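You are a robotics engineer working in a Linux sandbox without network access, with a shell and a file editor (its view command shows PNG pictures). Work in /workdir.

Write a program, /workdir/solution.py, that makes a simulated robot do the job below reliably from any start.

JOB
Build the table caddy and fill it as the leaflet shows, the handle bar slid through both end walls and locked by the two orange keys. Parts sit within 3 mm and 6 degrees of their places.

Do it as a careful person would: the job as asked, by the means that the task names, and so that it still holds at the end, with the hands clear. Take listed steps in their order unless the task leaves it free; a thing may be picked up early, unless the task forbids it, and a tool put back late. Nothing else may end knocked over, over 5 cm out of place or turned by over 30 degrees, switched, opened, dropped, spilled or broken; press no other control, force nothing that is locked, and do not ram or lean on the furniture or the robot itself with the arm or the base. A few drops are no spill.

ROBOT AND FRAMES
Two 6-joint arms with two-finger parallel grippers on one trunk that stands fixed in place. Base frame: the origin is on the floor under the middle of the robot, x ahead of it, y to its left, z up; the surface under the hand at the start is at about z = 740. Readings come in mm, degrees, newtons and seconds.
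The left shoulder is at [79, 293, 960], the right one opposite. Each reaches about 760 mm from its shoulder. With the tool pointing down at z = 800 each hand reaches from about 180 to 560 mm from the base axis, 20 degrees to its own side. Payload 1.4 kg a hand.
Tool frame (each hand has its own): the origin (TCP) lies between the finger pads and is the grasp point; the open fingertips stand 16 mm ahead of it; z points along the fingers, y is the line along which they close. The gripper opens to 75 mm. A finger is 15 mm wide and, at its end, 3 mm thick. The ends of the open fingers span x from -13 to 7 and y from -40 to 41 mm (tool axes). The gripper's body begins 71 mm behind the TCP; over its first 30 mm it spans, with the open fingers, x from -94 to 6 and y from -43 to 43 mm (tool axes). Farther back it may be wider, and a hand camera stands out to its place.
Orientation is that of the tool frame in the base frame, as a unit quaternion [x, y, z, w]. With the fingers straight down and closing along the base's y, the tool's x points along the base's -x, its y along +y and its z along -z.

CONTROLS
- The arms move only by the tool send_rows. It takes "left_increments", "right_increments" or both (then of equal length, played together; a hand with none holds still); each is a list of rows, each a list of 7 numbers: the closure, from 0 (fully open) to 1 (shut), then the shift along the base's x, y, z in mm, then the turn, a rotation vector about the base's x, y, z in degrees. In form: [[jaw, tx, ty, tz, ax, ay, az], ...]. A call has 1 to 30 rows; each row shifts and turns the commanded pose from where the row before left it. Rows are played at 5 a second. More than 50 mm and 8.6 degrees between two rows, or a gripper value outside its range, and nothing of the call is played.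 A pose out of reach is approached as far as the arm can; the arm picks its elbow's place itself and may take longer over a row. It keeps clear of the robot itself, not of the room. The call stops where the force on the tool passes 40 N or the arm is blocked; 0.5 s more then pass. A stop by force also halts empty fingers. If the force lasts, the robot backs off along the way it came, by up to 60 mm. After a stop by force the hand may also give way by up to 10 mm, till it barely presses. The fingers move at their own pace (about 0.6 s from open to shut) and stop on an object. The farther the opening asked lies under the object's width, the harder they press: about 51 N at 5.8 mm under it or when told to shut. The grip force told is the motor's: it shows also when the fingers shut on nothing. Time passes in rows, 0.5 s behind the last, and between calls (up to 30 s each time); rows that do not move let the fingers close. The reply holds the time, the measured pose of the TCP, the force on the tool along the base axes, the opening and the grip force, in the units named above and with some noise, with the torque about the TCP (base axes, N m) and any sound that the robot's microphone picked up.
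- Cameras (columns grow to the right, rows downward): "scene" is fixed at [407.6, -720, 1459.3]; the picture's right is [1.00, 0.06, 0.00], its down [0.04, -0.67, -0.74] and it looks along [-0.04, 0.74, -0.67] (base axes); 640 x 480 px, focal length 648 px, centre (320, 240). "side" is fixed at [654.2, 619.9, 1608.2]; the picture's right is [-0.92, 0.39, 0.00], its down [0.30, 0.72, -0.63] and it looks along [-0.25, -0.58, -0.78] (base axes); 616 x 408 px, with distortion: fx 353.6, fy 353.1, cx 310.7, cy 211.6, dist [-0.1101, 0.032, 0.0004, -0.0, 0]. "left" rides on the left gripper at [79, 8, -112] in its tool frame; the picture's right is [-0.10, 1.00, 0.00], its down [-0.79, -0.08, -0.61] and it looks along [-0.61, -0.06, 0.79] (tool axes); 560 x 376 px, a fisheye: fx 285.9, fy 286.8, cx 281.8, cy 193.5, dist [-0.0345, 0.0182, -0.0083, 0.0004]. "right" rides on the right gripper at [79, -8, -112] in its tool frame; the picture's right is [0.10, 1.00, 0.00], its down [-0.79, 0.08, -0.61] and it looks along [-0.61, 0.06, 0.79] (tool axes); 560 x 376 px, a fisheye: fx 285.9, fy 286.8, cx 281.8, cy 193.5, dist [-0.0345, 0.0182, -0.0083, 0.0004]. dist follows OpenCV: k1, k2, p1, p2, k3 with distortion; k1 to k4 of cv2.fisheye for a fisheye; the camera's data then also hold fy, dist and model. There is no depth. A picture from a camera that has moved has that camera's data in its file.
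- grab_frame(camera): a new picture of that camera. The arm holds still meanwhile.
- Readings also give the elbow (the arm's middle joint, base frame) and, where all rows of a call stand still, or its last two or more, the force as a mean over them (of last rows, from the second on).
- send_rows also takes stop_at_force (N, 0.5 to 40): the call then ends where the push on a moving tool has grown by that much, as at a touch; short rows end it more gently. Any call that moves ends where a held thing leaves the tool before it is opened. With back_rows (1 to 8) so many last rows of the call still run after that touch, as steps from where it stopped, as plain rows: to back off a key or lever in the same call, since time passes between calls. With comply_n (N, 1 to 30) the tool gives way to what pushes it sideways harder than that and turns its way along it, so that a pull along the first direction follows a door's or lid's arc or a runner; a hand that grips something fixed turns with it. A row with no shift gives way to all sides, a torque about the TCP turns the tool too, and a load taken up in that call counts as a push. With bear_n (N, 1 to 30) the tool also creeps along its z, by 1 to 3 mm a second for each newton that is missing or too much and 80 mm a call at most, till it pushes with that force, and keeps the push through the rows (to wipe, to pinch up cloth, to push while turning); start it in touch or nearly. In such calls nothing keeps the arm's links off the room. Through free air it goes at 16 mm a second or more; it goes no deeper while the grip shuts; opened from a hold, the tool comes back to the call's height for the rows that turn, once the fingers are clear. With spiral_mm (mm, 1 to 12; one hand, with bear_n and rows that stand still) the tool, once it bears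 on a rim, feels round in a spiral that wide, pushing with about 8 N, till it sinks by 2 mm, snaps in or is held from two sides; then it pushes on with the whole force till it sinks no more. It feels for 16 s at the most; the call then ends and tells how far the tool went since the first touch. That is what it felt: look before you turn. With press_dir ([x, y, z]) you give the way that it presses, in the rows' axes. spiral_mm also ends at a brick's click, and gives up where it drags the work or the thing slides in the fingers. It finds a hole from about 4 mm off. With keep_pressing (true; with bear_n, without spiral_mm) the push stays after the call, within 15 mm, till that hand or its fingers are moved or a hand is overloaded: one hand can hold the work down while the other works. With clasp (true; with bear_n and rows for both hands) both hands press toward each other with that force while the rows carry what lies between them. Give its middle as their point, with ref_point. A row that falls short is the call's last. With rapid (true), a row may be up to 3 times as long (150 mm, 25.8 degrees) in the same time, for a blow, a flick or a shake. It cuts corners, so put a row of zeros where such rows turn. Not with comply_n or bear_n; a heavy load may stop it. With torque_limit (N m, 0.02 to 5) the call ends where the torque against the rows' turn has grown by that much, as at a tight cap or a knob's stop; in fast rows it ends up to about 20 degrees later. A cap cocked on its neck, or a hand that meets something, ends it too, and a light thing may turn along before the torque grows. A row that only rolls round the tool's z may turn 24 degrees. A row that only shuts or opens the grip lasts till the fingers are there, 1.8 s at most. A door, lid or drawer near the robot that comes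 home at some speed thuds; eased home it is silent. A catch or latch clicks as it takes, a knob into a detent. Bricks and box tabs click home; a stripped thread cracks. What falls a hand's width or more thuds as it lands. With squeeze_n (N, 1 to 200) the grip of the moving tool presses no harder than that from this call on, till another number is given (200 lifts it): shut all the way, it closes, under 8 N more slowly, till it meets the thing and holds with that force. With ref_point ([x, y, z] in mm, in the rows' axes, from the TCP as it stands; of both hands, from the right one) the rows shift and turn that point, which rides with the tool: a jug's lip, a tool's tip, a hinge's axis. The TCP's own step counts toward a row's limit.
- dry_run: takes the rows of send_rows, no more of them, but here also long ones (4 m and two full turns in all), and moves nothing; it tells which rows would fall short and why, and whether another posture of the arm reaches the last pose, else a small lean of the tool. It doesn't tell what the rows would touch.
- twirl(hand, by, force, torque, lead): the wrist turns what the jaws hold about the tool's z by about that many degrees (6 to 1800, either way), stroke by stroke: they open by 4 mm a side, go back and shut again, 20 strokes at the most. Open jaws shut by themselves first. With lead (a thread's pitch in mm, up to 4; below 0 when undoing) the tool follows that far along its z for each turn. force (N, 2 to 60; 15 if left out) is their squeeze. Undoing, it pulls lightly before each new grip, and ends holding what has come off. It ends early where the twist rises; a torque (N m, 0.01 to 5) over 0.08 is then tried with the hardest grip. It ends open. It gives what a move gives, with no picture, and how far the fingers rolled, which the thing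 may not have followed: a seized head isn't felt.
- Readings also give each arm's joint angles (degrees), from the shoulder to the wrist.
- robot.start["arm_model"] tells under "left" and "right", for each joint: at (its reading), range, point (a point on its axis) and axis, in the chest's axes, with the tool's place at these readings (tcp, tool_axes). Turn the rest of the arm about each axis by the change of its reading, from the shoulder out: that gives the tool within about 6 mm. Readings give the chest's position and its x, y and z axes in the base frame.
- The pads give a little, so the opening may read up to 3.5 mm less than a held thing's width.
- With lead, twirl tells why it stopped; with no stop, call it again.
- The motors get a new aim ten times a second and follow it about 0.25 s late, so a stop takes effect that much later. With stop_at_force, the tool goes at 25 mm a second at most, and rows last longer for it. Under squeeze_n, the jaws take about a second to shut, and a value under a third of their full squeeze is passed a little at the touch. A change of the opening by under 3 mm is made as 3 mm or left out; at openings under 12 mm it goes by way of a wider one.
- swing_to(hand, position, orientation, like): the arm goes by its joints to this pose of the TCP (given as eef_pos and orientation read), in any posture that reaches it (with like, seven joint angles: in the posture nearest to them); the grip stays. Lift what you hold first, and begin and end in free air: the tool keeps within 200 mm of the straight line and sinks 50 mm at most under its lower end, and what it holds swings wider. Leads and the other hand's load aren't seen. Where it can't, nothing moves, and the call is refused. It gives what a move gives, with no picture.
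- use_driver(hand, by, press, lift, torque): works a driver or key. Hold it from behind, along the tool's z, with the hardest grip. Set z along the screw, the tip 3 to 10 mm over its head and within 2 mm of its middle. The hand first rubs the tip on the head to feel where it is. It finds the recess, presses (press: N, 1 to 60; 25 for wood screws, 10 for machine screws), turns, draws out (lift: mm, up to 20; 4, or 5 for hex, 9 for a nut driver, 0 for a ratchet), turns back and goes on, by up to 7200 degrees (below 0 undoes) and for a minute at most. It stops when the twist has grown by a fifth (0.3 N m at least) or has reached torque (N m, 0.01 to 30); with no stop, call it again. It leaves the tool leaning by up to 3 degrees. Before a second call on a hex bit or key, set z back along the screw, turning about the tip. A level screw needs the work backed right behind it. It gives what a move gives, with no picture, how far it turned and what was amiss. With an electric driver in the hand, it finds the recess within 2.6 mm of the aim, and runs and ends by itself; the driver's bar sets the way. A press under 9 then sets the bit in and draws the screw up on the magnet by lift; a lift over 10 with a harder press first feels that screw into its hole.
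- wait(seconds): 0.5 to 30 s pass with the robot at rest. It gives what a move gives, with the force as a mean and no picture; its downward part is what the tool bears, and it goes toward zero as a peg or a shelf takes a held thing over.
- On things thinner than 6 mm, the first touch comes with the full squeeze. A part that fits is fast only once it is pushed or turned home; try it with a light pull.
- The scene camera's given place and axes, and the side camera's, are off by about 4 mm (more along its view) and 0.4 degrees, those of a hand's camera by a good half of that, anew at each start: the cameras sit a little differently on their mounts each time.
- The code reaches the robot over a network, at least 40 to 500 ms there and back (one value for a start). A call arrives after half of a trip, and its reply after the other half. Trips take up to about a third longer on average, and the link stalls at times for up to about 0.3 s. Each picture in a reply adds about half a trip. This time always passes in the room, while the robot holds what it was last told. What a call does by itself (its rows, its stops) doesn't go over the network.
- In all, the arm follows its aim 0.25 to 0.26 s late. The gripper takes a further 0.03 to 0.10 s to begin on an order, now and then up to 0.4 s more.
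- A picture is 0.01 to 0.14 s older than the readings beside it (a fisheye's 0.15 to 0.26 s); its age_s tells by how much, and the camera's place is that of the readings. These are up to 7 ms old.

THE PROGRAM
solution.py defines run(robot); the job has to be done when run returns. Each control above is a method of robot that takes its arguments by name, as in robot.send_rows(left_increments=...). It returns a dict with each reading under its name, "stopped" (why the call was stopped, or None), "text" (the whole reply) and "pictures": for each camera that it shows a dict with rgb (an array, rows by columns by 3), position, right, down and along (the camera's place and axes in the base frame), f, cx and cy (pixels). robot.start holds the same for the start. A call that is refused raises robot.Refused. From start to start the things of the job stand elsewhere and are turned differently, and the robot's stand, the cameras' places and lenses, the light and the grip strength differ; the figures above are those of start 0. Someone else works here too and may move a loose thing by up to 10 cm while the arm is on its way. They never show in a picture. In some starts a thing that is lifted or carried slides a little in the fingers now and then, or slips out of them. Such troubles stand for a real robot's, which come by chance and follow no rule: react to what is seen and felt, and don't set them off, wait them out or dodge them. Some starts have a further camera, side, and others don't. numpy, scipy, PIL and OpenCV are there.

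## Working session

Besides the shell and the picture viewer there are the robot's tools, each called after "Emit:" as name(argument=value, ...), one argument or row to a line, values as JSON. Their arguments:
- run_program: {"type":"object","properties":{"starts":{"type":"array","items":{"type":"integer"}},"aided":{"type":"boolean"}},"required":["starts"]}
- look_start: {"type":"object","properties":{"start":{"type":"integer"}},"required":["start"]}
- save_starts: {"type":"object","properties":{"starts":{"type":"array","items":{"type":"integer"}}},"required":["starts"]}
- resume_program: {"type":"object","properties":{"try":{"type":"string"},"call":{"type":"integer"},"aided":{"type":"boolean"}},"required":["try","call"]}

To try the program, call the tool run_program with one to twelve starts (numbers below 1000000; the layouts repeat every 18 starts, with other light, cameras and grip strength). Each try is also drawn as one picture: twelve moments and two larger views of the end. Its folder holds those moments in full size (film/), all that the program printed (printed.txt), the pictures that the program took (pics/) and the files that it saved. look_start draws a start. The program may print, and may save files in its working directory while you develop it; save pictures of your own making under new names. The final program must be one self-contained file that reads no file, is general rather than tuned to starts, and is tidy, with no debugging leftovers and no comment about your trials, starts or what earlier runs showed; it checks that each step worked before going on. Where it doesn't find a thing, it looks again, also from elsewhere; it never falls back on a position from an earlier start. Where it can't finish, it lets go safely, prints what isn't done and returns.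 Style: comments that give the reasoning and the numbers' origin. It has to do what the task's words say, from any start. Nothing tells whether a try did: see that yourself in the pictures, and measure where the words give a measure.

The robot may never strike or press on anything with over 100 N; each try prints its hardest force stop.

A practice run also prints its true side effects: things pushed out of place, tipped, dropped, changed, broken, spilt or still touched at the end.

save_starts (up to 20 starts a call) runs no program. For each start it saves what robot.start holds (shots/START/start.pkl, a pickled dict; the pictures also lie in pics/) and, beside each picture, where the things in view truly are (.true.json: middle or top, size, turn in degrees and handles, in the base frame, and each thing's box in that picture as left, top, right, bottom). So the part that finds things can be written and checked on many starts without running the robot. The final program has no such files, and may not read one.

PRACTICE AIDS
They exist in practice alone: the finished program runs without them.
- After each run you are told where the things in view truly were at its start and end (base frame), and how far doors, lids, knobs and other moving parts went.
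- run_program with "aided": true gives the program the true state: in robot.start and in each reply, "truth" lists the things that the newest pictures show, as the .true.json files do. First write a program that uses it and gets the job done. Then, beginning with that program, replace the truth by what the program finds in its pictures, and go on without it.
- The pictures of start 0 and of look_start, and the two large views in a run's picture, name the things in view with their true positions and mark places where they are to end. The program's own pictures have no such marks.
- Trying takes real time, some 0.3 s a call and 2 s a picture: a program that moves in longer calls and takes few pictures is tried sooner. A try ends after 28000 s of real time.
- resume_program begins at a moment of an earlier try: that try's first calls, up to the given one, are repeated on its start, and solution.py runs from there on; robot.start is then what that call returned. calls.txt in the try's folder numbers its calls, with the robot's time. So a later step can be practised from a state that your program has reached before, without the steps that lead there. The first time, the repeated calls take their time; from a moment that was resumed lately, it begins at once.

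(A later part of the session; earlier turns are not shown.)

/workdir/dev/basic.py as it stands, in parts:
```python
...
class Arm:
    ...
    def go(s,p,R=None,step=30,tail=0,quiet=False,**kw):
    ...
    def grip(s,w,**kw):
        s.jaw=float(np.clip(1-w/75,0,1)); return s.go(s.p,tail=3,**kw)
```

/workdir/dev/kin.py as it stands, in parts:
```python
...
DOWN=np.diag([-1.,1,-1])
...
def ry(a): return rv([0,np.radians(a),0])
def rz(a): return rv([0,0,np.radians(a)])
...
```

```bash
cd /workdir; cat $(ls -d runs/* | tail -1)/printed.txt | sed 's/right //; s/w 74.9 None//'
```

```text
[300. -80. 900.] err [-2.8 -2.9  2. ] [0.2 0.5 1.3] F [-0.5, -0.4, 0.9] w 75.0 None 1.5 dq [-0.2 -0.6  0.4  0.4 -0.4 -1.5] []
[300. -80. 900.] err [-1.4 -1.2  0.7] [0.3 0.  0.6] F [-0.3, 0.5, 0.3] w 75.0 None 3.5 dq [-0.1 -0.6  0.5 -0.3 -0.4 -0.8] []
axis 0
[301. -80. 900.] err [-2.1 -1.2  0.5] [0.3 0.1 0.6] F [-2.7, -2.0, 1.1] w 75.0 None 4.6 dq [-0.1 -0.6  0.8 -0.3 -0.4 -0.7] []
[302. -80. 900.] err [-2.6 -0.9  0.3] [0.3 0.  0.6] F [-1.3, -1.4, -0.1] w 75.0 None 5.6 dq [ 0.  -0.7  0.9 -0.4 -0.3 -0.6] []
[303. -80. 900.] err [-0.9  0.4  0.8] [ 0.6 -0.2  0.5] F [-1.8, -1.3, -0.3] w 75.0 None 6.6 dq [ 0.  -0.5  0.4 -0.4 -0.3 -0.5] []
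[304. -80. 900.] err [-0.5  0.8  0.3] [ 0.5 -0.1  0.3] F [-2.3, -1.4, -0.7] w 75.0 None 7.6 dq [-0.  -0.3  0.3 -0.3 -0.4 -0.4] []
[305. -80. 900.] err [0.  0.8 0.3] [ 0.5 -0.1  0.3] F [-2.4, -1.5, -0.9] w 75.0 None 8.7 dq [-0.1 -0.3  0.2 -0.4 -0.4 -0.3] []
[306. -80. 900.] err [-0.5  1.   0.8] [ 0.5 -0.1  0.2] F [-2.2, -1.5, -0.9] w 75.0 None 9.7 dq [-0.  -0.4  0.2 -0.4 -0.4 -0.2] []
[308. -80. 900.] err [-0.5  1.2  0.9] [ 0.6 -0.2  0.1] F [-2.8, -1.5, -0.5] w 75.0 None 10.7 dq [-0.  -0.3  0.2 -0.3 -0.4 -0. ] []
[310. -80. 900.] err [0.3 1.1 0.5] [ 0.6 -0.2 -0.2] F [-2.6, -1.3, -0.5] w 75.0 None 11.7 dq [-0.  -0.2  0.2 -0.4 -0.3  0.1] []
[309. -80. 900.] err [0.6 1.3 0.5] [ 0.5  0.  -0.1] F [1.1, 1.2, -0.1] w 75.0 None 12.8 dq [-0.  -0.1 -0.1 -0.2 -0.3 -0. ] []
[308. -80. 900.] err [0.6 1.5 0.2] [0.3 0.1 0. ] F [1.3, 0.5, 1.3] w 75.0 None 13.8 dq [-0.   0.1 -0.3 -0.  -0.3 -0. ] []
[307. -80. 900.] err [ 0.   1.  -0.5] [0.3 0.2 0.1] F [2.0, 1.9, 0.2] w 75.0 None 14.8 dq [-0.1  0.2 -0.2  0.  -0.3 -0.1] []
[306. -80. 900.] err [ 0.3  1.  -0.6] [0.2 0.3 0.1] F [2.4, 1.1, -0.4] w 75.0 None 15.8 dq [-0.1  0.3 -0.2  0.1 -0.3 -0.2] []
[305. -80. 900.] err [-0.5 -0.3 -0.3] [0.2 0.3 0.2] F [2.2, 1.4, -0.4] w 75.0 None 16.9 dq [-0.2  0.1 -0.1  0.2 -0.3 -0.3] []
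[304. -80. 900.] err [ 0.2  0.  -0.3] [0.2 0.3 0.2] F [1.9, 1.0, 0.2] w 75.0 None 17.9 dq [-0.2  0.3 -0.3  0.3 -0.3 -0.4] []
[302. -80. 900.] err [-1.8 -0.2 -0.4] [0.  0.5 0.5] F [2.4, 0.5, -0.8] w 75.0 None 18.9 dq [ 0.   0.1  0.   0.3 -0.3 -0.5] []
[300. -80. 900.] err [-1.  -0.7 -0.5] [0.  0.6 0.5] F [2.3, 1.3, 0.5] w 75.0 None 19.9 dq [-0.2  0.2 -0.3  0.4 -0.3 -0.6] []
axis 1
[300. -79. 900.] err [-2.1 -1.3 -0.8] [-0.1  0.7  0.5] F [1.5, 0.0, -0.2] w 75.0 None 20.9 dq [-0.1  0.1  0.1  0.4 -0.3 -0.5] []
[300. -78. 900.] err [-2.  -1.1 -0.3] [0.  0.6 0.5] F [-1.0, -0.7, -2.0] w 75.0 None 21.9 dq [-0.1  0.1  0.1  0.3 -0.4 -0.5] []
[300. -77. 900.] err [-2.  -1.6 -0.4] [0.  0.5 0.3] F [-1.3, -1.7, -0.2] w 75.0 None 23.0 dq [-0.2 -0.1  0.2  0.3 -0.4 -0.6] []
[300. -76. 900.] err [-1.3 -1.   0.2] [0.2 0.5 0.3] F [-1.4, -1.4, -1.1] w 75.0 None 24.0 dq [-0.2 -0.2  0.2  0.2 -0.4 -0.6] []
[300. -75. 900.] err [-1.7 -1.   0.5] [0.2 0.3 0.5] F [-1.8, -2.8, -0.6] w 75.0 None 25.0 dq [-0.1 -0.3  0.2  0.2 -0.4 -0.5] []
[300. -74. 900.] err [-1.7 -0.9 -0.1] [0.2 0.5 0.3] F [-2.4, -2.4, -0.6] w 75.0 None 26.1 dq [-0.1 -0.2  0.3  0.1 -0.4 -0.5] []
[300. -72. 900.] err [-0.7 -0.6  0.5] [0.3 0.2 0.3] F [-2.1, -2.1, 0.7] w 75.0 None 27.1 dq [-0.2 -0.2  0.2  0.  -0.4 -0.6] []
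[300. -70. 900.] err [-0.8 -0.3  0.1] [0.3 0.1 0.3] F [-2.5, -2.7, -0.7] w 75.0 None 28.1 dq [-0.1 -0.2  0.2 -0.1 -0.4 -0.5] []
[300. -71. 900.] err [-0.3  0.6  0.3] [0.5 0.1 0.3] F [-1.2, 0.1, 0.2] w 75.0 None 29.1 dq [-0.  -0.  -0.1 -0.1 -0.4 -0.3] []
[300. -72. 900.] err [-0.3  1.6  0.3] [0.5 0.1 0.3] F [-0.5, -0.4, 0.3] w 75.0 None 30.1 dq [ 0.   0.1 -0.3 -0.  -0.4 -0.2] []
[300. -73. 900.] err [0.2 2.2 0.3] [0.3 0.1 0.2] F [-0.8, -0.5, -0.3] w 75.0 None 31.1 dq [ 0.   0.2 -0.5  0.1 -0.3 -0.2] []
[300. -74. 900.] err [0.5 2.5 0.2] [0.3 0.1 0.1] F [1.5, 1.5, 0.3] w 75.0 None 32.2 dq [ 0.1  0.4 -0.6  0.1 -0.3 -0. ] []
[300. -75. 900.] err [ 0.5  2.5 -0.1] [0.3 0.2 0. ] F [1.4, 1.5, 0.2] w 75.0 None 33.2 dq [ 0.1  0.5 -0.6  0.2 -0.3  0.1] []
[300. -76. 900.] err [-0.2  1.7 -0.4] [ 0.1  0.3 -0.2] F [2.0, 1.8, -0.6] w 75.0 None 34.2 dq [ 0.   0.4 -0.4  0.2 -0.3  0.2] []
[300. -78. 900.] err [-0.9  1.4 -0.5] [ 0.1  0.5 -0.3] F [1.9, 0.8, -0.3] w 75.0 None 35.2 dq [ 0.1  0.4 -0.4  0.3 -0.3  0.4] []
[300. -80. 900.] err [-0.6  1.3 -0.4] [ 0.   0.5 -0.3] F [1.9, 1.6, 0.5] w 75.0 None 36.3 dq [ 0.   0.4 -0.5  0.4 -0.3  0.4] []
axis 2
[300. -80. 901.] err [-0.5  1.  -1.4] [ 0.   0.5 -0.3] F [1.5, 1.9, 0.1] w 75.0 None 37.3 dq [ 0.   0.5 -0.3  0.2 -0.3  0.3] []
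[300. -80. 902.] err [-0.4  0.6 -1.9] [ 0.1  0.5 -0.5] F [1.0, 3.0, -0.3] w 75.0 None 38.3 dq [-0.1  0.4 -0.1  0.1 -0.3  0.3] []
[300. -80. 903.] err [-0.3  1.  -1.8] [ 0.1  0.3 -0.3] F [2.3, 2.5, 0.0] w 75.0 None 39.3 dq [-0.1  0.3  0.  -0.1 -0.3  0.2] []
[300. -80. 904.] err [-0.1  0.6 -2.2] [ 0.2  0.3 -0.3] F [-0.2, 0.5, -1.1] w 75.0 None 40.4 dq [-0.1  0.3  0.1 -0.2 -0.3  0.2] []
[300. -80. 905.] err [ 0.   0.9 -2.4] [ 0.2  0.3 -0.3] F [0.2, 0.3, -1.3] w 75.0 None 41.4 dq [-0.1  0.3  0.1 -0.3 -0.3  0.2] []
[300. -80. 906.] err [-0.1  0.8 -2.5] [ 0.2  0.3 -0.3] F [0.6, 1.1, -0.3] w 75.0 None 42.4 dq [-0.1  0.4  0.2 -0.4 -0.3  0.2] []
[300. -80. 908.] err [-0.7  0.8 -2.6] [ 0.2  0.3 -0.3] F [-0.3, 0.6, -1.5] w 75.0 None 43.4 dq [ 0.   0.2  0.3 -0.4 -0.3  0.2] []
[300. -80. 910.] err [-1.   0.9 -2.2] [ 0.2  0.2 -0.2] F [1.6, 1.0, -2.1] w 75.0 None 44.4 dq [ 0.   0.2  0.3 -0.4 -0.3  0.2] []
[300. -80. 909.] err [-0.8  0.7 -1.3] [ 0.2  0.2 -0.3] F [-0.2, 1.4, -0.9] w 75.0 None 45.5 dq [-0.1  0.1  0.2 -0.2 -0.3  0.2] []
[300. -80. 908.] err [-0.6  0.6 -0.5] [ 0.2  0.2 -0.3] F [0.7, 1.0, 0.8] w 75.0 None 46.5 dq [-0.1  0.1  0.  -0.1 -0.3  0.2] []
[300. -80. 907.] err [-0.6  0.2  0. ] [ 0.2  0.3 -0.3] F [1.1, 1.1, 0.3] w 75.0 None 47.5 dq [-0.1  0.  -0.   0.1 -0.3  0.2] []
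[300. -80. 906.] err [-0.9  0.2  0.7] [ 0.1  0.3 -0.3] F [0.8, 0.1, 0.4] w 75.0 None 48.5 dq [-0.1 -0.  -0.1  0.3 -0.3  0.2] []
[300. -80. 905.] err [-1.3  0.1  0.8] [ 0.1  0.5 -0.2] F [0.5, -0.5, 0.9] w 75.0 None 49.5 dq [-0.1 -0.1 -0.1  0.5 -0.3  0.2] []
[300. -80. 904.] err [-1.8  0.1  0.8] [ 0.1  0.5 -0.2] F [0.3, 0.4, 0.2] w 75.0 None 50.5 dq [ 0.  -0.1 -0.   0.4 -0.3  0.2] []
[300. -80. 902.] err [-1.4 -0.2  2. ] [ 0.1  0.2 -0.3] F [0.4, 0.5, 1.1] w 75.0 None 51.5 dq [-0.1 -0.2 -0.1  0.6 -0.3  0.2] []
[300. -80. 900.] err [-1.2  0.5  3. ] [ 0.2  0.2 -0.2] F [-0.9, -0.1, 1.6] w 75.0 None 52.5 dq [ 0.  -0.2 -0.4  0.7 -0.3  0.2] []
rot 0
[300. -80. 900.] err [-1.5 -1.3  0.1] [-0.5  0.2 -0.2] F [3.0, 1.4, 0.0] w 75.0 None 53.5 dq [ 0.1  0.1 -0.1  0.5  0.3  0.3] []
[300. -80. 900.] err [-1.2 -1.   0. ] [-0.7  0.4 -0.5] F [2.6, 2.3, 0.4] w 75.0 None 54.6 dq [ 0.1  0.2 -0.3  0.7  0.4  0.5] []
[300. -80. 900.] err [-1.  -1.7 -1.3] [-0.8  0.5 -0.4] F [2.3, 1.7, -0.1] w 75.0 None 55.6 dq [-0.1  0.3 -0.1  0.6  0.4  0.4] []
[300. -80. 900.] err [-0.2 -2.3 -1.6] [-0.8  0.2 -0.3] F [1.2, 1.8, -0.5] w 75.0 None 56.6 dq [-0.1  0.3 -0.1  0.5  0.5  0.2] []
[300. -80. 900.] err [-0.7  0.2 -0.6] [0.4 0.2 0.1] F [-1.6, -1.5, -0.4] w 75.0 None 57.6 dq [-0.2 -0.1  0.3 -0.2 -0.5 -0.2] []
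[300. -80. 900.] err [ 1.   1.3 -0.1] [ 1.  -0.1  0.2] F [-1.4, -1.9, -0.5] w 75.0 None 58.7 dq [-0.3 -0.2  0.1 -0.6 -0.7 -0.6] []
[300. -80. 900.] err [0.8 0.8 0.4] [ 0.9 -0.1  0.2] F [-1.9, -1.4, -0.7] w 75.0 None 59.8 dq [-0.3 -0.4  0.3 -0.7 -0.7 -0.5] []
[300. -80. 900.] err [0.5 1.  0. ] [ 1.  -0.1  0.6] F [-1.8, -1.5, 0.6] w 75.0 None 60.8 dq [-0.2 -0.3  0.3 -0.7 -0.7 -0.8] []
rot 1
[300. -80. 900.] err [0.9 0.4 0.6] [ 0.3 -0.4  0.5] F [-1.7, -1.5, -0.1] w 75.0 None 61.8 dq [-0.  -0.4  0.3 -0.6  0.  -0.5] []
[300. -80. 900.] err [ 1.1 -0.5 -0.6] [ 0.2 -0.9  0.3] F [-3.1, -1.9, -1.0] w 75.0 None 62.8 dq [-0.  -0.6  0.7 -0.9  0.4 -0.2] []
[300. -80. 900.] err [ 1.3  0.  -0.5] [ 0.1 -0.7 -0. ] F [-2.7, -1.2, -1.0] w 75.0 None 63.9 dq [ 0.  -0.3  0.3 -0.7  0.3 -0. ] []
[300. -80. 900.] err [ 1.1  0.9 -0.4] [ 0.1 -0.7 -0.1] F [-1.8, -1.1, -0.5] w 75.0 None 64.9 dq [ 0.1 -0.3  0.3 -0.6  0.3  0.3] []
[300. -80. 900.] err [-1.4  0.2 -0.8] [-0.1  0.6  0. ] F [2.7, 2.2, -0.3] w 75.0 None 65.9 dq [ 0.   0.3 -0.2  0.3 -0.2 -0. ] []
[300. -80. 900.] err [-2.2 -0.5 -0.4] [-0.1  1.1  0.1] F [1.9, 1.6, 0.1] w 75.0 None 66.9 dq [-0.1  0.4 -0.4  0.8 -0.6 -0.2] []
[300. -80. 900.] err [-1.4 -0.3 -0.8] [-0.1  0.9  0.3] F [3.1, 1.6, -0.3] w 75.0 None 68.0 dq [-0.1  0.5 -0.5  0.7 -0.5 -0.5] []
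[300. -80. 900.] err [-2.5 -0.4 -1. ] [-0.1  1.   0.2] F [2.9, 1.6, 1.0] w 75.0 None 69.1 dq [ 0.   0.3 -0.2  0.7 -0.5 -0.2] []
rot 2
[300. -80. 900.] err [-1.9 -0.4 -0.7] [-0.   0.7 -0.5] F [2.4, 1.8, 0.7] w 75.0 None 70.1 dq [-0.1  0.2 -0.   0.4 -0.4  0.3] []
[300. -80. 900.] err [-1.8 -0.9 -0.8] [-0.   0.7 -0.5] F [0.1, -0.2, -1.0] w 75.0 None 71.1 dq [-0.2  0.1  0.1  0.3 -0.4  0.3] []
[300. -80. 900.] err [-2.  -0.5 -0.6] [ 0.1  0.5 -0.5] F [2.0, 1.5, -0.3] w 75.0 None 72.2 dq [-0.1 -0.1  0.2  0.2 -0.4  0.4] []
[300. -80. 900.] err [-0.7  0.5  0.2] [ 0.2  0.4 -0.7] F [1.1, -0.2, -0.4] w 75.0 None 73.2 dq [-0.1 -0.  -0.   0.2 -0.3  0.6] []
[300. -80. 900.] err [-1.3 -0.3 -0.3] [0.1 0.3 0.3] F [1.0, 1.0, 0.7] w 75.0 None 74.2 dq [ 0.   0.   0.1  0.1 -0.2 -0.3] []
[300. -80. 900.] err [-0.9 -0.5 -0.3] [0.1 0.5 0.7] F [0.8, 0.5, 0.4] w 75.0 None 75.3 dq [ 0.   0.1  0.   0.1 -0.3 -0.8] []
[300. -80. 900.] err [-0.7 -0.6 -0.6] [-0.   0.3  0.9] F [-0.7, -0.8, -0.4] w 75.0 None 76.3 dq [-0.1  0.2 -0.1  0.2 -0.2 -0.9] []
[300. -80. 900.] err [-0.5 -0.8 -0.8] [-0.   0.3  0.7] F [2.1, 1.5, -0.2] w 75.0 None 77.4 dq [-0.1  0.2 -0.2  0.2 -0.3 -0.8] []
t: 77.4
left_eef_pos: [305.0, 138.0, 957.3]
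left_orientation: [0.005, 1.0, -0.004, 0.002]
left_contact_force: [0.5, 0.5, -0.4]
left_moment: [-0.02, -0.02, 0.0]
left_gripper_width: 75.0
left_finger_force: 0.0
left_joint angles: [29.2, 12.7, 0.0, 95.6, 71.3, 89.6, 28.6]
left_elbow: [128.1, 261.8, 1217.9]
right_eef_pos: [299.5, -80.8, 899.2]
right_orientation: [-0.006, 1.0, 0.0, -0.003]
right_contact_force: [2.1, 1.5, -0.2]
right_moment: [-0.01, -0.01, 0.06]
right_gripper_width: 75.0
right_finger_force: 0.0
right_joint angles: [37.7, 21.5, 0.0, 97.5, 61.3, 89.7, 37.0]
right_elbow: [152.2, -228.9, 1206.0]
joints allow a turn about the tool's z of: [80.0, -160.0]
chest position: [0.1, -0.1, 960.2]
chest axes: [[1.0, 0.0, 0.0], [0.0, 1.0, 0.0], [0.0, 0.0, 1.0]]
```

```bash
cd /workdir; cat >> dev/basic.py <<'E'
import builtins
LOG=open('log.txt','a')
def print(*a): builtins.print(*a,file=LOG,flush=True)
def campose(pic): return np.array(pic['position']),Rot.from_matrix(np.c_[pic['right'],pic['down'],pic['along']]).as_matrix()
def mount(start,side):
    pic=start['pictures'][side] if 'pictures' in start else start[side]
    c,Rc=campose(pic); p=np.array(start[side+'_eef_pos']); R=Rot.from_quat(start[side+'_orientation']).as_matrix()
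    return R.T@(c-p),R.T@Rc
def view(target,az,lean,dist,off=18):
    """tool pose that has target `off` degrees above the picture's middle"""
    R=rz(az)@ry(-lean)@DOWN
    a=np.radians(37.6-off); d=R@np.array([-np.sin(a),0,np.cos(a)])
    c=np.array(target)-dist*d
    return c-R@np.array([79,0,-112.]),R
def snap(robot,a,cam,tag):
    g=robot.grab_frame(camera=cam)
    pickle.dump(dict(pic=g['pictures'][cam],rep={k:v for k,v in a.rep.items() if k!='pictures'}),open(tag+'.pkl','wb'))
E
cat > solution.py <<'E'
import sys; sys.path.insert(0,'/workdir/dev')
from basic import *
def run(robot):
    L=Arm(robot,'left'); R=Arm(robot,'right')
    print(robot.start.keys())
    for s in ['left','right']: print(mount(robot.start,s))
    L.go([250,330,960]); 
    for i,(az,lean,dist) in enumerate([(40,0,200),(0,0,190),(90,0,190),(45,25,190)]):
        R.go(*view([339,6,752],az,lean,dist),tail=2); snap(robot,R,'right',f'base{i}'); 
    R.go([300,-200,960],DOWN)
    def show(H,O,name,x,y,ztop,yaw,sg,depth=8):
        H.go([x,y,930],rz(yaw)@DOWN); H.grip(34); H.go([x,y,ztop+30]); snap(robot,H,H.side,name+'_pre'); H.go([x,y,ztop-depth],step=10,tail=2); snap(robot,H,H.side,name+'_open')
        H.grip(0); snap(robot,H,H.side,name+'_shut'); H.go([x,y,ztop+40],step=8); H.go([x,y,940]); snap(robot,H,H.side,name+'_held')
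        H.go([330,30*sg,950],rz(-45*sg)@DOWN,tail=2)
        zc=950-(25 if ztop<850 else 70)
        for i,(az,lean,dist) in enumerate([(45,62,230),(30,62,215),(60,55,215)]):
            O.go(*view([330,30*sg,zc],az*sg,lean,dist),tail=2); snap(robot,O,O.side,f'{name}{i}')
        O.go([260,-260*sg,960],DOWN)
        H.go([x,y,940],rz(yaw)@DOWN); H.go([x,y,ztop+30],tail=2); H.go([x,y,ztop-depth],step=8,stop_at_force=10); H.grip(34); H.go([x,y,930]); H.go([260,260*sg,960],DOWN)
    show(L,R,'side',425,200,806,-90,1)
    show(L,R,'tab',470,200,806,-90,1)
    show(R,L,'end',470,-205,884,-90,-1,depth=10)
E
```

```text
(no output)
```

Emit:
run_program(
  starts=[4],
)

```text
start 4: the program ran to its end; ended at 169 s after 85 calls; force stops 0; side effects: none; picture: runs/005_start4/film.png
truly, at the start (base frame, mm): caddy base middle [339.0, 6.0, 746.0], turned 180.0 degrees; side wall middle [425.0, 200.0, 778.0], turned -90.0 degrees; side wall middle [515.0, 200.0, 778.0], turned -90.0 degrees; tabbed divider middle [470.0, 200.0, 778.0], turned -90.0 degrees; cross divider middle [425.0, -205.0, 770.0], turned -90.0 degrees; end wall middle [470.0, -205.0, 815.0], turned -90.0 degrees; end wall middle [515.0, -205.0, 815.0], turned -90.0 degrees; handle bar middle [325.0, -180.0, 758.0], turned -90.0 degrees; orange key middle [363.0, -345.0, 770.0], turned -90.0 degrees; orange key middle [407.0, -345.0, 770.0], turned -90.0 degrees; salt shaker middle [255.0, 154.0, 780.0], turned 157.0 degrees; pepper shaker middle [354.0, 388.0, 780.0], turned 112.0 degrees; sauce bottle middle [256.0, 274.0, 791.0], turned 112.0 degrees; mustard bottle middle [429.0, 376.0, 791.0], turned -60.0 degrees; leaflet middle [723.0, 84.0, 873.0], turned -96.0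 degrees
truly, at the end (base frame, mm): caddy base middle [339.0, 6.0, 746.0], turned 180.0 degrees; side wall middle [450.0, 201.0, 761.0], turned -90.0 degrees; side wall middle [515.0, 200.0, 778.0], turned -90.0 degrees; tabbed divider middle [478.0, 200.0, 767.0], turned -89.0 degrees; cross divider middle [425.0, -205.0, 770.0], turned -90.0 degrees; end wall middle [463.0, -203.0, 827.0], turned -85.0 degrees; end wall middle [515.0, -205.0, 815.0], turned -90.0 degrees; handle bar middle [325.0, -180.0, 758.0], turned -90.0 degrees; orange key middle [363.0, -345.0, 770.0], turned -90.0 degrees; orange key middle [407.0, -345.0, 770.0], turned -90.0 degrees; salt shaker middle [255.0, 154.0, 780.0], turned 157.0 degrees; pepper shaker middle [354.0, 388.0, 780.0], turned 112.0 degrees; sauce bottle middle [256.0, 274.0, 791.0], turned 112.0 degrees; mustard bottle middle [429.0, 376.0, 791.0], turned -60.0 degrees; red letter v middle [365.0, -590.0, 783.0], turned -90.0 degrees; red letter i middle [425.0, -590.0, 783.0], turned -90.0 degrees
```

```bash
cd /workdir; D=$(ls -d runs/* | tail -1); head -30 $D/log.txt | cut -c1-170; grep -c reach $D/log.txt; cat > tmp/pk.py <<'E'
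import sys,pickle
from PIL import Image
out=sys.argv[1]; n=int(sys.argv[2]); sc=float(sys.argv[3]); fs=sys.argv[4:]
ims=[Image.fromarray(pickle.load(open(f,'rb'))['pic']['rgb']).rotate(180) for f in fs]
w=int(560*sc);h=int(376*sc)
M=Image.new('RGB',(w*n,h*((len(ims)+n-1)//n)))
for j,i in enumerate(ims): M.paste(i.resize((w,h),Image.LANCZOS),(w*(j%n),h*(j//n)))
M.save(out)
E
cd $D; python3 ../../tmp/pk.py ../../tmp/a.png 3 1 base[013].pkl side_pre.pkl side_shut.pkl side_held.pkl side0.pkl tab0.pkl end0.pkl end_pre.pkl end_shut.pkl end_held.pkl
```

```text
dict_keys(['stopped', 'text', 't', 'left_eef_pos', 'left_orientation', 'left_contact_force', 'left_moment', 'left_gripper_width', 'left_finger_force', 'left_joint angles'
(array([  80.03629557,    7.8954551 , -112.99085441]), array([[-0.09634085, -0.78742635, -0.60883346],
       [ 0.99534627, -0.07494976, -0.0605668 ],
       [ 0.00205997, -0.61183517,  0.7909826 ]]))
(array([  80.29821167,   -7.46500933, -111.54945467]), array([[ 9.91922514e-02, -7.87397442e-01, -6.08412825e-01],
       [ 9.95068048e-01,  7.80666648e-02,  6.11978353e-02],
       [-6.90258978e-04, -6.11482513e-01,  7.91257644e-01]]))
left [250. 330. 960.] err [ 2.  -0.4 -0.9] [ 0.3 -0.2  1.6] F [1.5, -0.1, 1.2] w 75.0 None 2.1 dq [ 0.2  0.2 -0.1 -0.4  0.4  1.7] []
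right [348.1  13.7 828.4] err [-2.   2.4  2. ] [ 0.4  0.2 -0.5] F [-1.9, -3.3, 0.0] w 75.0 None 5.0 dq [ 0.1 -0.2 -0.2  0.2 -0.4  0.6] []
right [354.3   6.  819. ] err [-2.6 -0.9 -1.1] [-0.1  0.5  0.7] F [1.7, 2.0, -0.6] w 75.0 None 8.0 dq [ 0.   0.   0.2  0.2 -0.2 -0.7] []
right [339.   21.3 819. ] err [-1.2 -2.  -1.4] [-0.2  0.5 -0.5] F [2.0, 2.4, -1.2] w 75.0 None 12.7 dq [-0.1  0.1  0.1  0.3 -0.3  0.2] []
right [328.8  -4.2 819.2] err [-1.8  0.1 -1.3] [-0.4  0.7  0.6] F [0.8, 2.7, -1.3] w 75.0 None 16.2 dq [ 0.   0.3 -0.4  0.7 -0.4 -0.4] []
right [ 300. -200.  960.] err [ 2.9 -0.7 -3.5] [ 0.1 -1.1  0.8] F [0.6, 0.6, -1.5] w 75.0 None 19.3 dq [-0.1 -0.3  0.8 -1.7  0.3 -0.8] []
left [425. 200. 930.] err [ 1.  -3.2  0.7] [-0.4 -0.6  1.5] F [-2.6, 1.1, -0.7] w 75.0 None 23.1 dq [ 0.3  0.1 -0.4 -0.4 -0.2  1.7] []
left [425. 200. 930.] err [ 2.1 -2.5  1.2] [-0.3 -0.3  0.6] F [-3.2, 0.5, 0.4] w 34.3 None 24.9 dq [ 0.2  0.4 -0.9  0.1 -0.2  0.8] []
left [425. 200. 836.] err [-3.7 -0.1  3.4] [0.1 0.7 0.6] F [-0.7, 0.6, 1.0] w 34.3 None 26.5 dq [ 0.1 -0.1 -0.6  1.6 -0.2  0.7] []
left [425. 200. 798.] err [ 0.  -1.6  2. ] [-0.1  0.1  0.6] F [-1.3, 0.0, 0.7] w 34.3 None 29.0 dq [ 0.1  0.  -0.6  0.8 -0.2  0.7] []
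left [425. 200. 798.] err [ 1.4 -1.8  1.5] [-0.1 -0.2  0.5] F [-2.6, 0.6, 3.2] w 5.2 None 31.3 dq [ 0.2  0.1 -0.7  0.4 -0.1  0.7] []
left [425. 200. 846.] err [ 1.7 -0.6 -2.4] [-0.1 -0.1  0.5] F [-0.3, -1.1, -1.6] w 5.2 None 33.8 dq [-0.   0.5 -0.3 -0.4 -0.1  0.5] []
left [425. 200. 940.] err [ 3.4 -2.  -1.9] [-0.4 -0.7  0.3] F [0.1, 0.0, -1.8] w 5.2 None 35.4 dq [ 0.1  0.2  0.  -1.1 -0.1  0.4] []
left [330.  30. 950.] err [ 0.3 -1.6  0.4] [-0.6 -0.2 -0.5] F [-1.7, 1.3, -0.9] w 5.2 None 38.7 dq [ 0.1 -0.2  0.2 -0.5 -0.2 -0.5] []
right [265.3 -34.7 975.8] err [-1.8 -0.3 -3.1] [-0.3  1.2  0.1] F [1.0, 0.5, 0.5] w 75.0 None 42.5 dq [-0.3  0.3 -0.3  0.9 -0.8  0.5] []
right [263.6  -8.4 973.6] err [-0.7  1.4  1.7] [ 0.4 -0.3  0.5] F [-0.1, -2.5, -1.0] w 75.0 None 44.8 dq [-0.  -0.3  0.2 -0.8 -0.4 -0.5] []
right [294.9 -30.8 982.6] err [ 1.2 -0.2  0.5] [ 0.6 -0.2 -0.6] F [-1.7, 0.1, -1.4] w 75.0 None 47.7 dq [-0.2 -0.2  0.4 -0.8  0.1  0.5] []
right [ 260. -260.  960.] err [2.5 1.7 0.2] [ 0.8 -0.8  0.6] F [-1.8, 0.3, -1.1] w 75.0 None 51.7 dq [-0.  -0.3  0.  -0.6 -0.6 -0.6] []
left [425. 200. 940.] err [-2.5 -1.4 -2.2] [0.3 0.6 1.9] F [4.1, -1.6, 0.1] w 5.2 None 54.2 dq [ 0.3  0.7 -0.4  0.4  0.1  2.3] []
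left [425. 200. 836.] err [-1.1  0.2  2. ] [0.1 0.2 0.5] F [-1.1, 0.2, 0.7] w 5.2 None 56.2 dq [ 0.1 -0.1 -0.3  0.6  0.1  0.6] []
left [425. 200. 798.] err [-1.4  0.2 10.4] [0.3 0.3 0.4] F [2.3, -2.3, 2.9] w 5.2 stopped in row 5 (left hand): the force on the tool changed by as much as was asked; the
left [425. 200. 798.] err [-1.6  0.4 10.5] [0.3 0.3 0.5] F [-0.5, -0.5, -1.1] w 34.2 None 61.0 dq [ 0.2 -1.1 -1.   2.5  0.2  0.6] []
left [425. 200. 930.] err [ 4.9 -1.8  5.6] [-0.2 -1.   0.3] F [0.3, 0.6, -1.0] w 34.2 None 62.8 dq [ 0.1  0.2 -1.7  0.4  0.2  0.4] []
0
```

View /workdir/tmp/a.png

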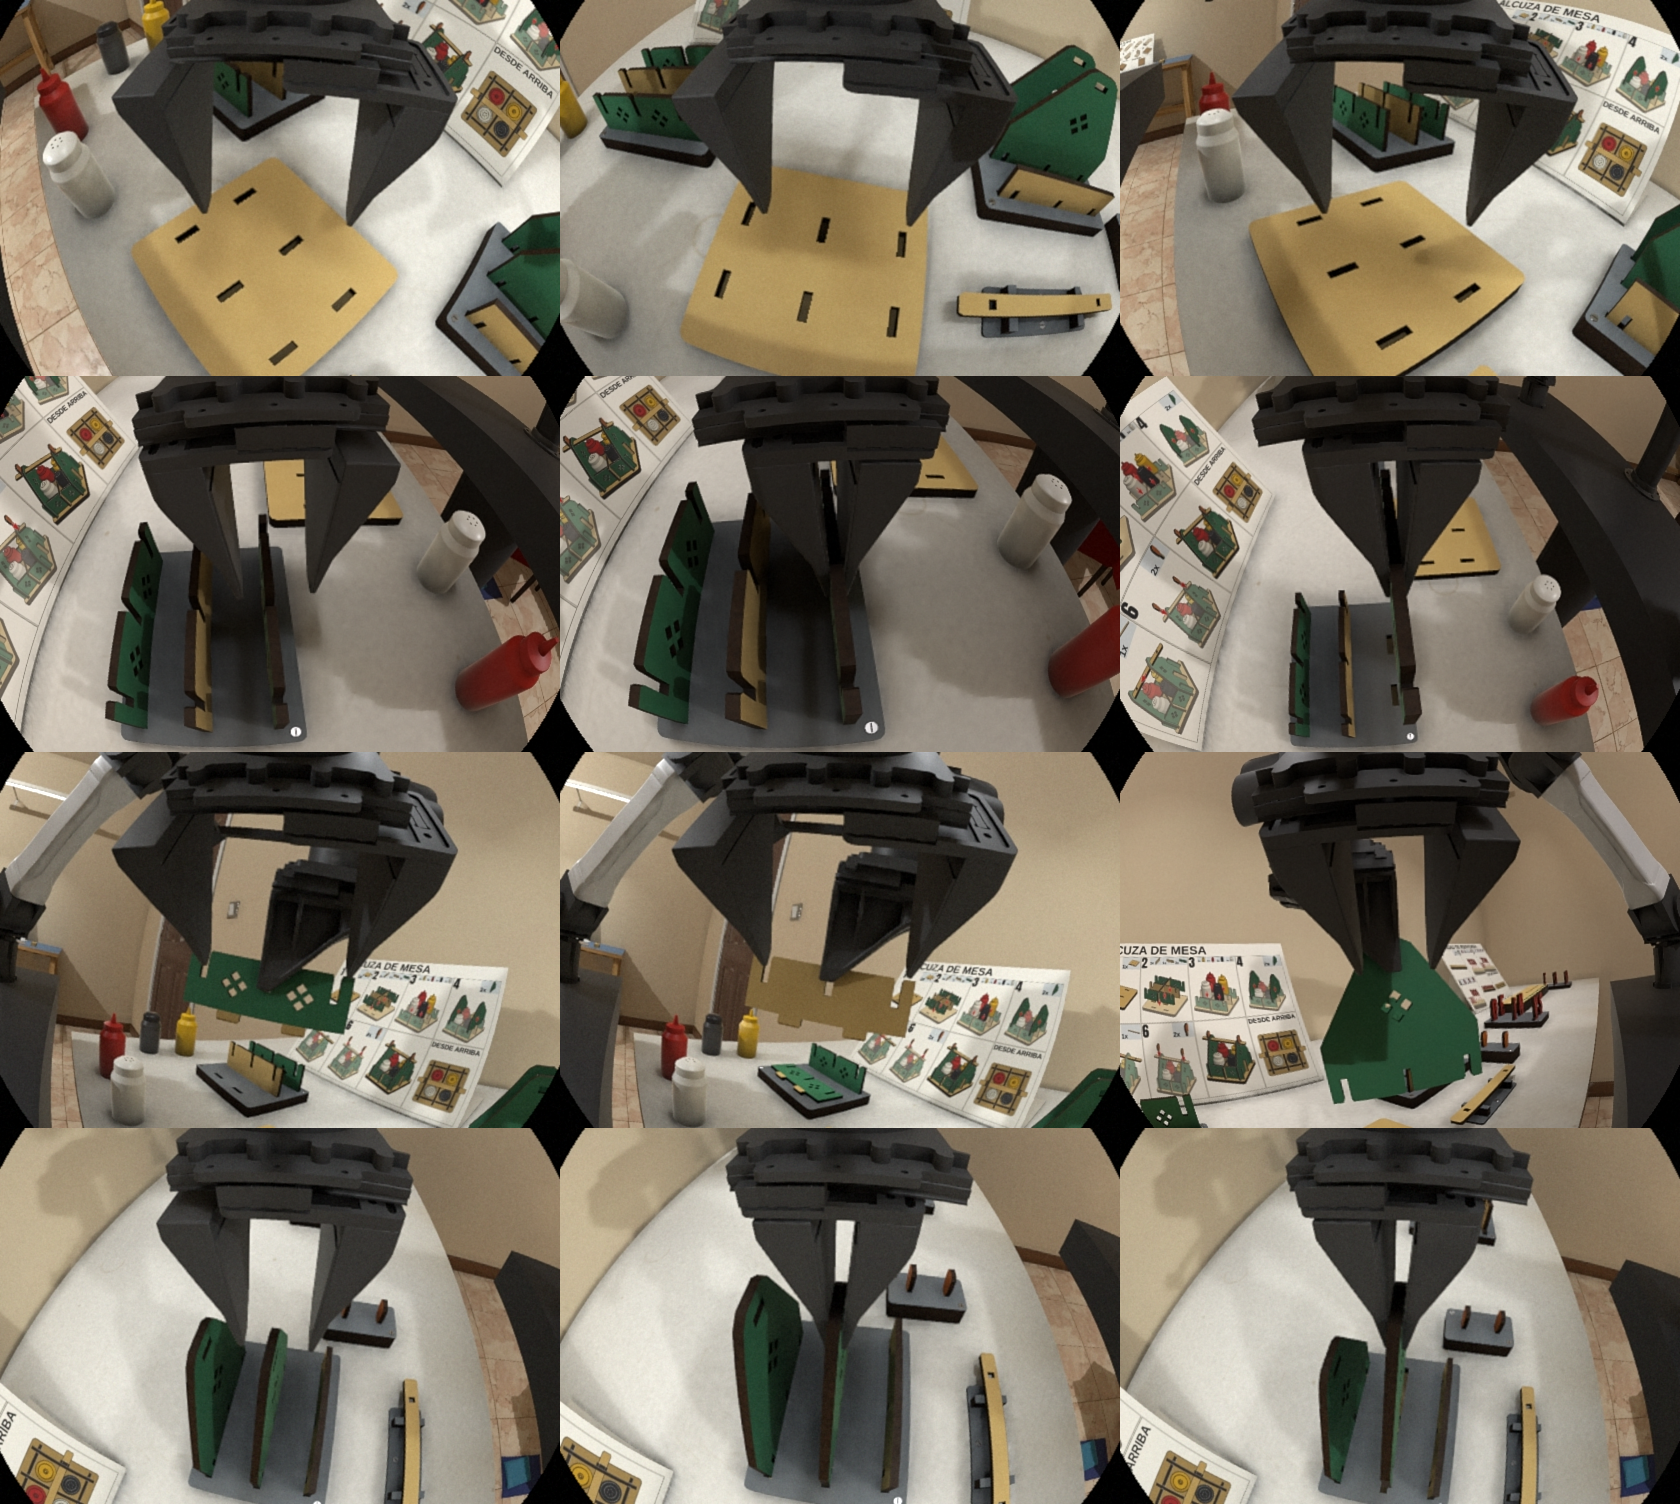

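```bash
cd /workdir
cat > dev/cam.py <<'E'
from kin import *
import cv2
class Cam:
    def __init__(s,pic):
        s.rgb=pic['rgb']; s.c=np.array(pic['position'],float); s.R=Rot.from_matrix(np.c_[pic['right'],pic['down'],pic['along']]).as_matrix()
        s.f=np.array([pic['f'],pic.get('fy',pic['f'])]); s.o=np.array([pic['cx'],pic['cy']]); s.k=np.array(pic.get('dist',[0]*5),float); s.model=pic.get('model')
    def pc(s,X):
        X=np.asarray(X,float)
        if s.model=='fisheye':
            r=np.hypot(X[...,0],X[...,1])+1e-9; t=np.arctan2(r,X[...,2]); t2=t*t; k=s.k
            d=t*(1+t2*(k[0]+t2*(k[1]+t2*(k[2]+t2*k[3]))))
            return X[...,:2]*(d/r)[...,None]*s.f+s.o
        x=X[...,0]/X[...,2]; y=X[...,1]/X[...,2]; r2=x*x+y*y; k=s.k; g=1+r2*(k[0]+r2*(k[1]+r2*k[4]))
        return np.stack([x*g+2*k[2]*x*y+k[3]*(r2+2*x*x),y*g+k[2]*(r2+2*y*y)+2*k[3]*x*y],-1)*s.f+s.o
    def proj(s,X): return s.pc((np.asarray(X)-s.c)@s.R)
def load(f):
    d=pickle.load(open(f,'rb')); c=Cam(d['pic']); c.rep=d['rep']; return c
def rectify(cam,o,u,v,ru,rv_,s=6):
    U,V=np.meshgrid(np.arange(ru[0],ru[1],1/s),np.arange(rv_[1],rv_[0],-1/s))
    uv=cam.proj(np.array(o)+U[...,None]*np.array(u)+V[...,None]*np.array(v)).astype(np.float32)
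    return cv2.remap(cam.rgb,uv[...,0],uv[...,1],cv2.INTER_CUBIC)
def grid(im,ru,rv_,s,step=10):
    im=im.copy()
    for a in range(int(np.ceil(ru[0]/step))*step,int(ru[1]),step):
        x=int(round((a-ru[0])*s)); cv2.line(im,(x,0),(x,10),(255,0,255),1); cv2.putText(im,str(a),(x+2,20),0,0.4,(255,0,255),1)
        for b in range(int(np.ceil(rv_[0]/step))*step,int(rv_[1]),step):
            y=int(round((rv_[1]-b)*s)); cv2.circle(im,(x,y),1,(0,255,255),-1)
    for b in range(int(np.ceil(rv_[0]/step))*step,int(rv_[1]),step):
        y=int(round((rv_[1]-b)*s)); cv2.putText(im,str(b),(2,y+4),0,0.4,(255,0,255),1)
    return im
def save(f,im): cv2.imwrite(f,np.ascontiguousarray(im[...,::-1]))
E
python3 - <<'E'
import sys; sys.path.insert(0,'dev')
from cam import *
D='runs/005_start4/'
ims=[]
for n,sg,h in [('side1',1,(-90,30)),('tab1',1,(-90,30)),('end0',-1,(-150,30))]:
    c=load(D+n+'.pkl'); R=rz(-45*sg)
    ims.append(grid(rectify(c,[330,30*sg,950],R[:,0]*sg,[0,0,1],(-100,100),h,4),(-100,100),h,4))
c=load(D+'base1.pkl'); b=grid(rectify(c,[339,6,752],[0,-1,0],[1,0,0],(-100,100),(-120,120),4),(-100,100),(-120,120),4)
A=np.vstack(ims[:2]); 
e=np.vstack([ims[2],np.zeros((240,800,3),np.uint8)])
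save('tmp/a.png',np.hstack([A,e]))
E
```

```text
(no output)
```

View /workdir/tmp/a.png

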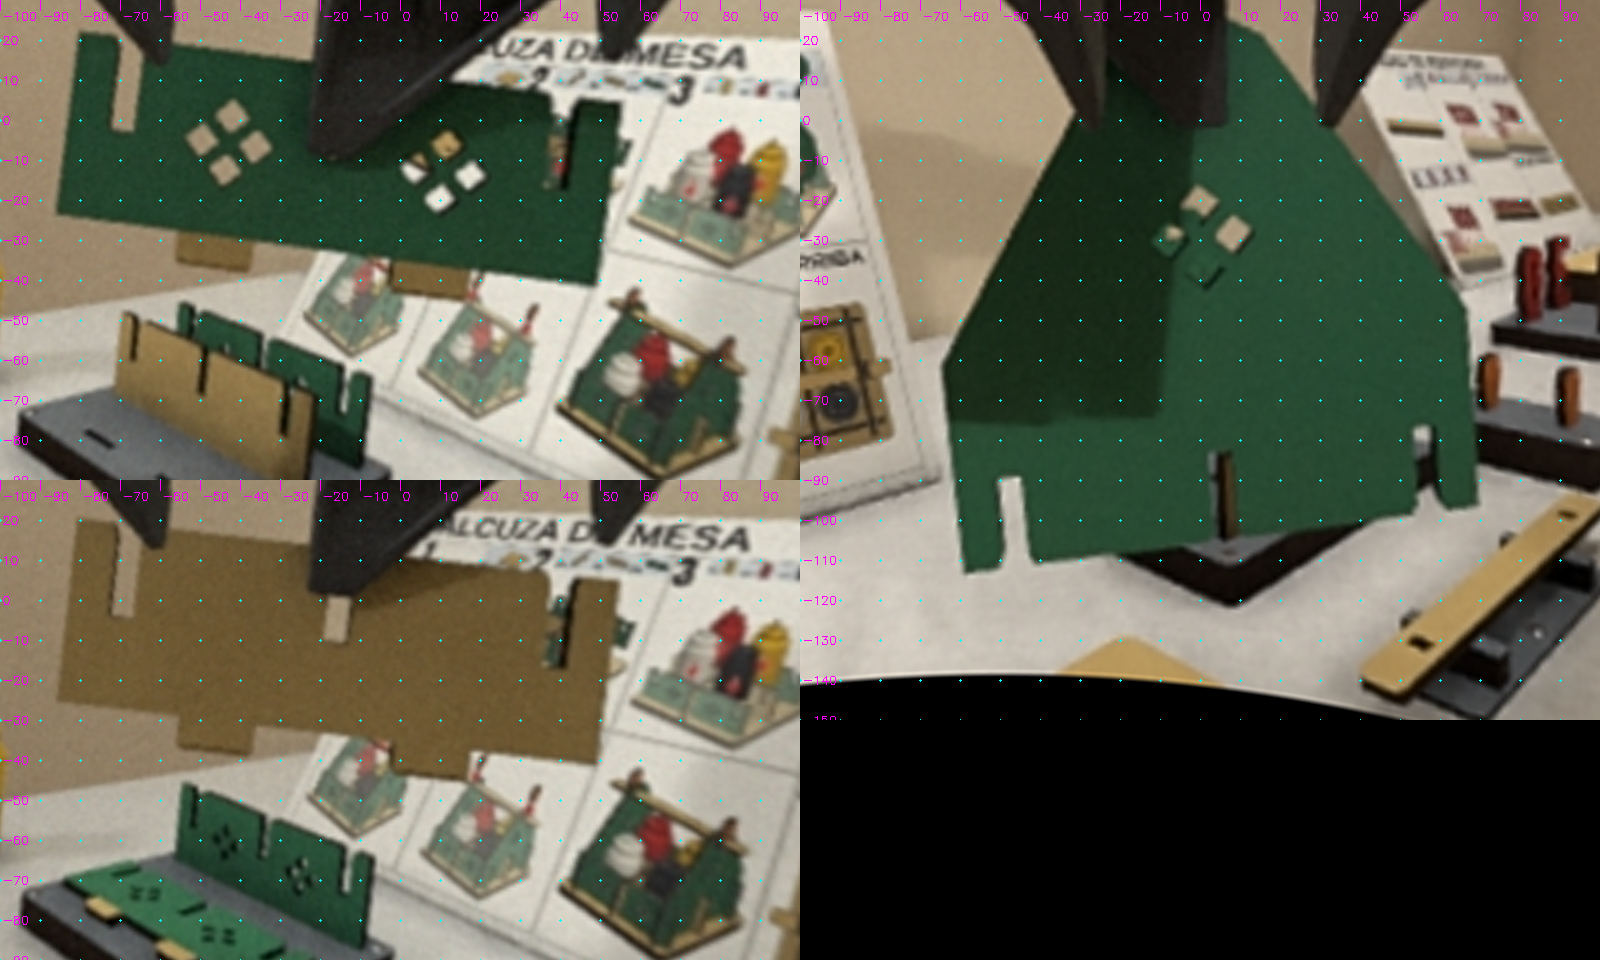

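```bash
cd /workdir; cat > solution.py <<'E'
import sys; sys.path.insert(0,'/workdir/dev')
from basic import *
def run(robot):
    L=Arm(robot,'left'); R=Arm(robot,'right')
    L.go([250,330,960]); 
    def look(A,tag,t,az,lean,dist,off=22):
        p,Rr=view(t,az,lean,dist,off); A.go(p,Rr,tail=3); snap(robot,A,A.side,tag)
    look(R,'cbase0',[311,6,752],0,15,135)
    look(R,'cbase1',[339,-40,752],70,15,135)
    R.go([300,-150,900]);
    look(R,'bar0',[325,-180,761],0,5,150)
    look(R,'bar1',[325,-230,761],0,10,140)
    look(R,'bar2',[325,-130,761],0,10,140)
    look(R,'bar3',[325,-180,761],0,35,150)
    R.go([300,-300,880]);
    look(R,'key0',[363,-345,775],0,35,130)
    look(R,'key1',[385,-345,775],-60,20,150)
    R.go([350,-250,950],DOWN);
    look(R,'erack0',[470,-205,840],0,55,150,26)
    look(R,'erack1',[470,-205,800],0,40,210,22)
    R.go([300,-200,960],DOWN)
    look(L,'bot0',[429,376,790],0,50,190)
    look(L,'srack0',[425,200,785],0,45,125,26)
    look(L,'srack1',[470,200,785],-30,30,190)
    L.go([260,260,960],DOWN)
    def show(H,O,name,x,y,ztop,yaw,sg,depth,zc,dist,drop):
        H.go([x,y,930],rz(yaw)@DOWN); H.grip(30); H.go([x,y,ztop+30]); snap(robot,H,H.side,name+'_pre'); H.go([x,y,ztop-depth],step=10,tail=2); snap(robot,H,H.side,name+'_open')
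        H.grip(0); snap(robot,H,H.side,name+'_shut'); H.go([x,y,ztop+40],step=8); H.go([x,y,940]); snap(robot,H,H.side,name+'_held')
        H.go([330,30*sg,950],rz(-45*sg)@DOWN,tail=2)
        for i,(az,lean,d,off) in enumerate([(45,70,dist,24),(40,80,dist,20),(55,65,dist,22)]):
            O.go(*view([330,30*sg,zc],az*sg,lean,d,off),tail=2); snap(robot,O,O.side,f'{name}{i}')
        O.go([260,-260*sg,960],DOWN)
        H.go(drop+[930],DOWN); H.go(drop+[800]); H.grip(34); H.go(drop+[930]); H.go([260,260*sg,960],DOWN)
    show(R,L,'keyh',363,-345,794,-90,-1,-4,925,180,[260,-420])
    show(R,L,'cross',425,-240,794,-90,-1,-4,930,190,[260,-300])
    show(L,R,'sideb',425,200,806,-90,1,-6,915,185,[340,20])
    R.go([330,-30,950],rz(45)@DOWN); R.grip(40)
    for i,(az,lean,d,off) in enumerate([(-45,80,260,15),(-45,95,260,15)]):
        L.go(*view([330,-30,1000],az,lean,d,off),tail=2); snap(robot,L,'left',f'grip{i}')
    R.go([330,-30,950],rz(135)@DOWN); snap(robot,L,'left','grip2'); snap(robot,R,'right','grip2r')
    R.go([330,-30,950],rz(-45)@DOWN); snap(robot,L,'left','grip3'); snap(robot,R,'right','grip3r')
E
```

```text
(no output)
```

Emit:
run_program(
  starts=[4],
)

```text
start 4: the program ran to its end; ended at 213 s after 116 calls; force stops 0; side effects: cd cross is still touched; picture: runs/006_start4/film.png
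truly, at the start (base frame, mm): caddy base middle [339.0, 6.0, 746.0], turned 180.0 degrees; side wall middle [425.0, 200.0, 778.0], turned -90.0 degrees; side wall middle [515.0, 200.0, 778.0], turned -90.0 degrees; tabbed divider middle [470.0, 200.0, 778.0], turned -90.0 degrees; cross divider middle [425.0, -205.0, 770.0], turned -90.0 degrees; end wall middle [470.0, -205.0, 815.0], turned -90.0 degrees; end wall middle [515.0, -205.0, 815.0], turned -90.0 degrees; handle bar middle [325.0, -180.0, 758.0], turned -90.0 degrees; orange key middle [363.0, -345.0, 770.0], turned -90.0 degrees; orange key middle [407.0, -345.0, 770.0], turned -90.0 degrees; salt shaker middle [255.0, 154.0, 780.0], turned 157.0 degrees; pepper shaker middle [354.0, 388.0, 780.0], turned 112.0 degrees; sauce bottle middle [256.0, 274.0, 791.0], turned 112.0 degrees; mustard bottle middle [429.0, 376.0, 791.0], turned -60.0 degrees; leaflet middle [723.0, 84.0, 873.0], turned -96.0 degrees
truly, at the end (base frame, mm): caddy base middle [339.0, 6.0, 746.0], turned 180.0 degrees; side wall middle [331.0, 33.0, 780.0], turned -1.0 degrees; side wall middle [515.0, 200.0, 778.0], turned -90.0 degrees; tabbed divider middle [470.0, 200.0, 778.0], turned -90.0 degrees; cross divider middle [204.0, -310.0, 813.0], turned 3.0 degrees; end wall middle [470.0, -205.0, 815.0], turned -90.0 degrees; end wall middle [515.0, -205.0, 815.0], turned -90.0 degrees; handle bar middle [325.0, -180.0, 758.0], turned -90.0 degrees; orange key middle [259.0, -438.0, 743.0], turned 4.0 degrees; orange key middle [407.0, -345.0, 770.0], turned -90.0 degrees; salt shaker middle [255.0, 154.0, 780.0], turned 157.0 degrees; pepper shaker middle [354.0, 388.0, 780.0], turned 112.0 degrees; sauce bottle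 middle [256.0, 274.0, 791.0], turned 112.0 degrees; mustard bottle middle [429.0, 376.0, 791.0], turned -60.0 degrees; leaflet middle [723.0, 84.0, 873.0], turned -96.0 degrees
```

```bash
cd /workdir; D=$(ls -d runs/* | tail -1); grep  'reach\|stopped' $D/log.txt | cut -c1-250; cd $D; python3 ../../tmp/pk.py ../../tmp/a.png 3 1 cbase0.pkl bar0.pkl key0.pkl erack0.pkl bot0.pkl srack0.pkl keyh0.pkl cross0.pkl sideb1.pkl grip0.pkl grip2.pkl grip3.pkl
```

```text
left [241.1  58.9 968. ] err [-4.2  1.5 -0.1] [ 7.1  6.3 -0.3] F [0.3, 0.6, 0.8] w 34.1 None 200.2 dq [  0.1 -18.8   0.2  36.4  -0.3   2.5] ['left hand out of reach, approached as far as the arm canrow 2 (row 2: joint 3 at its end (1 is at the should
```

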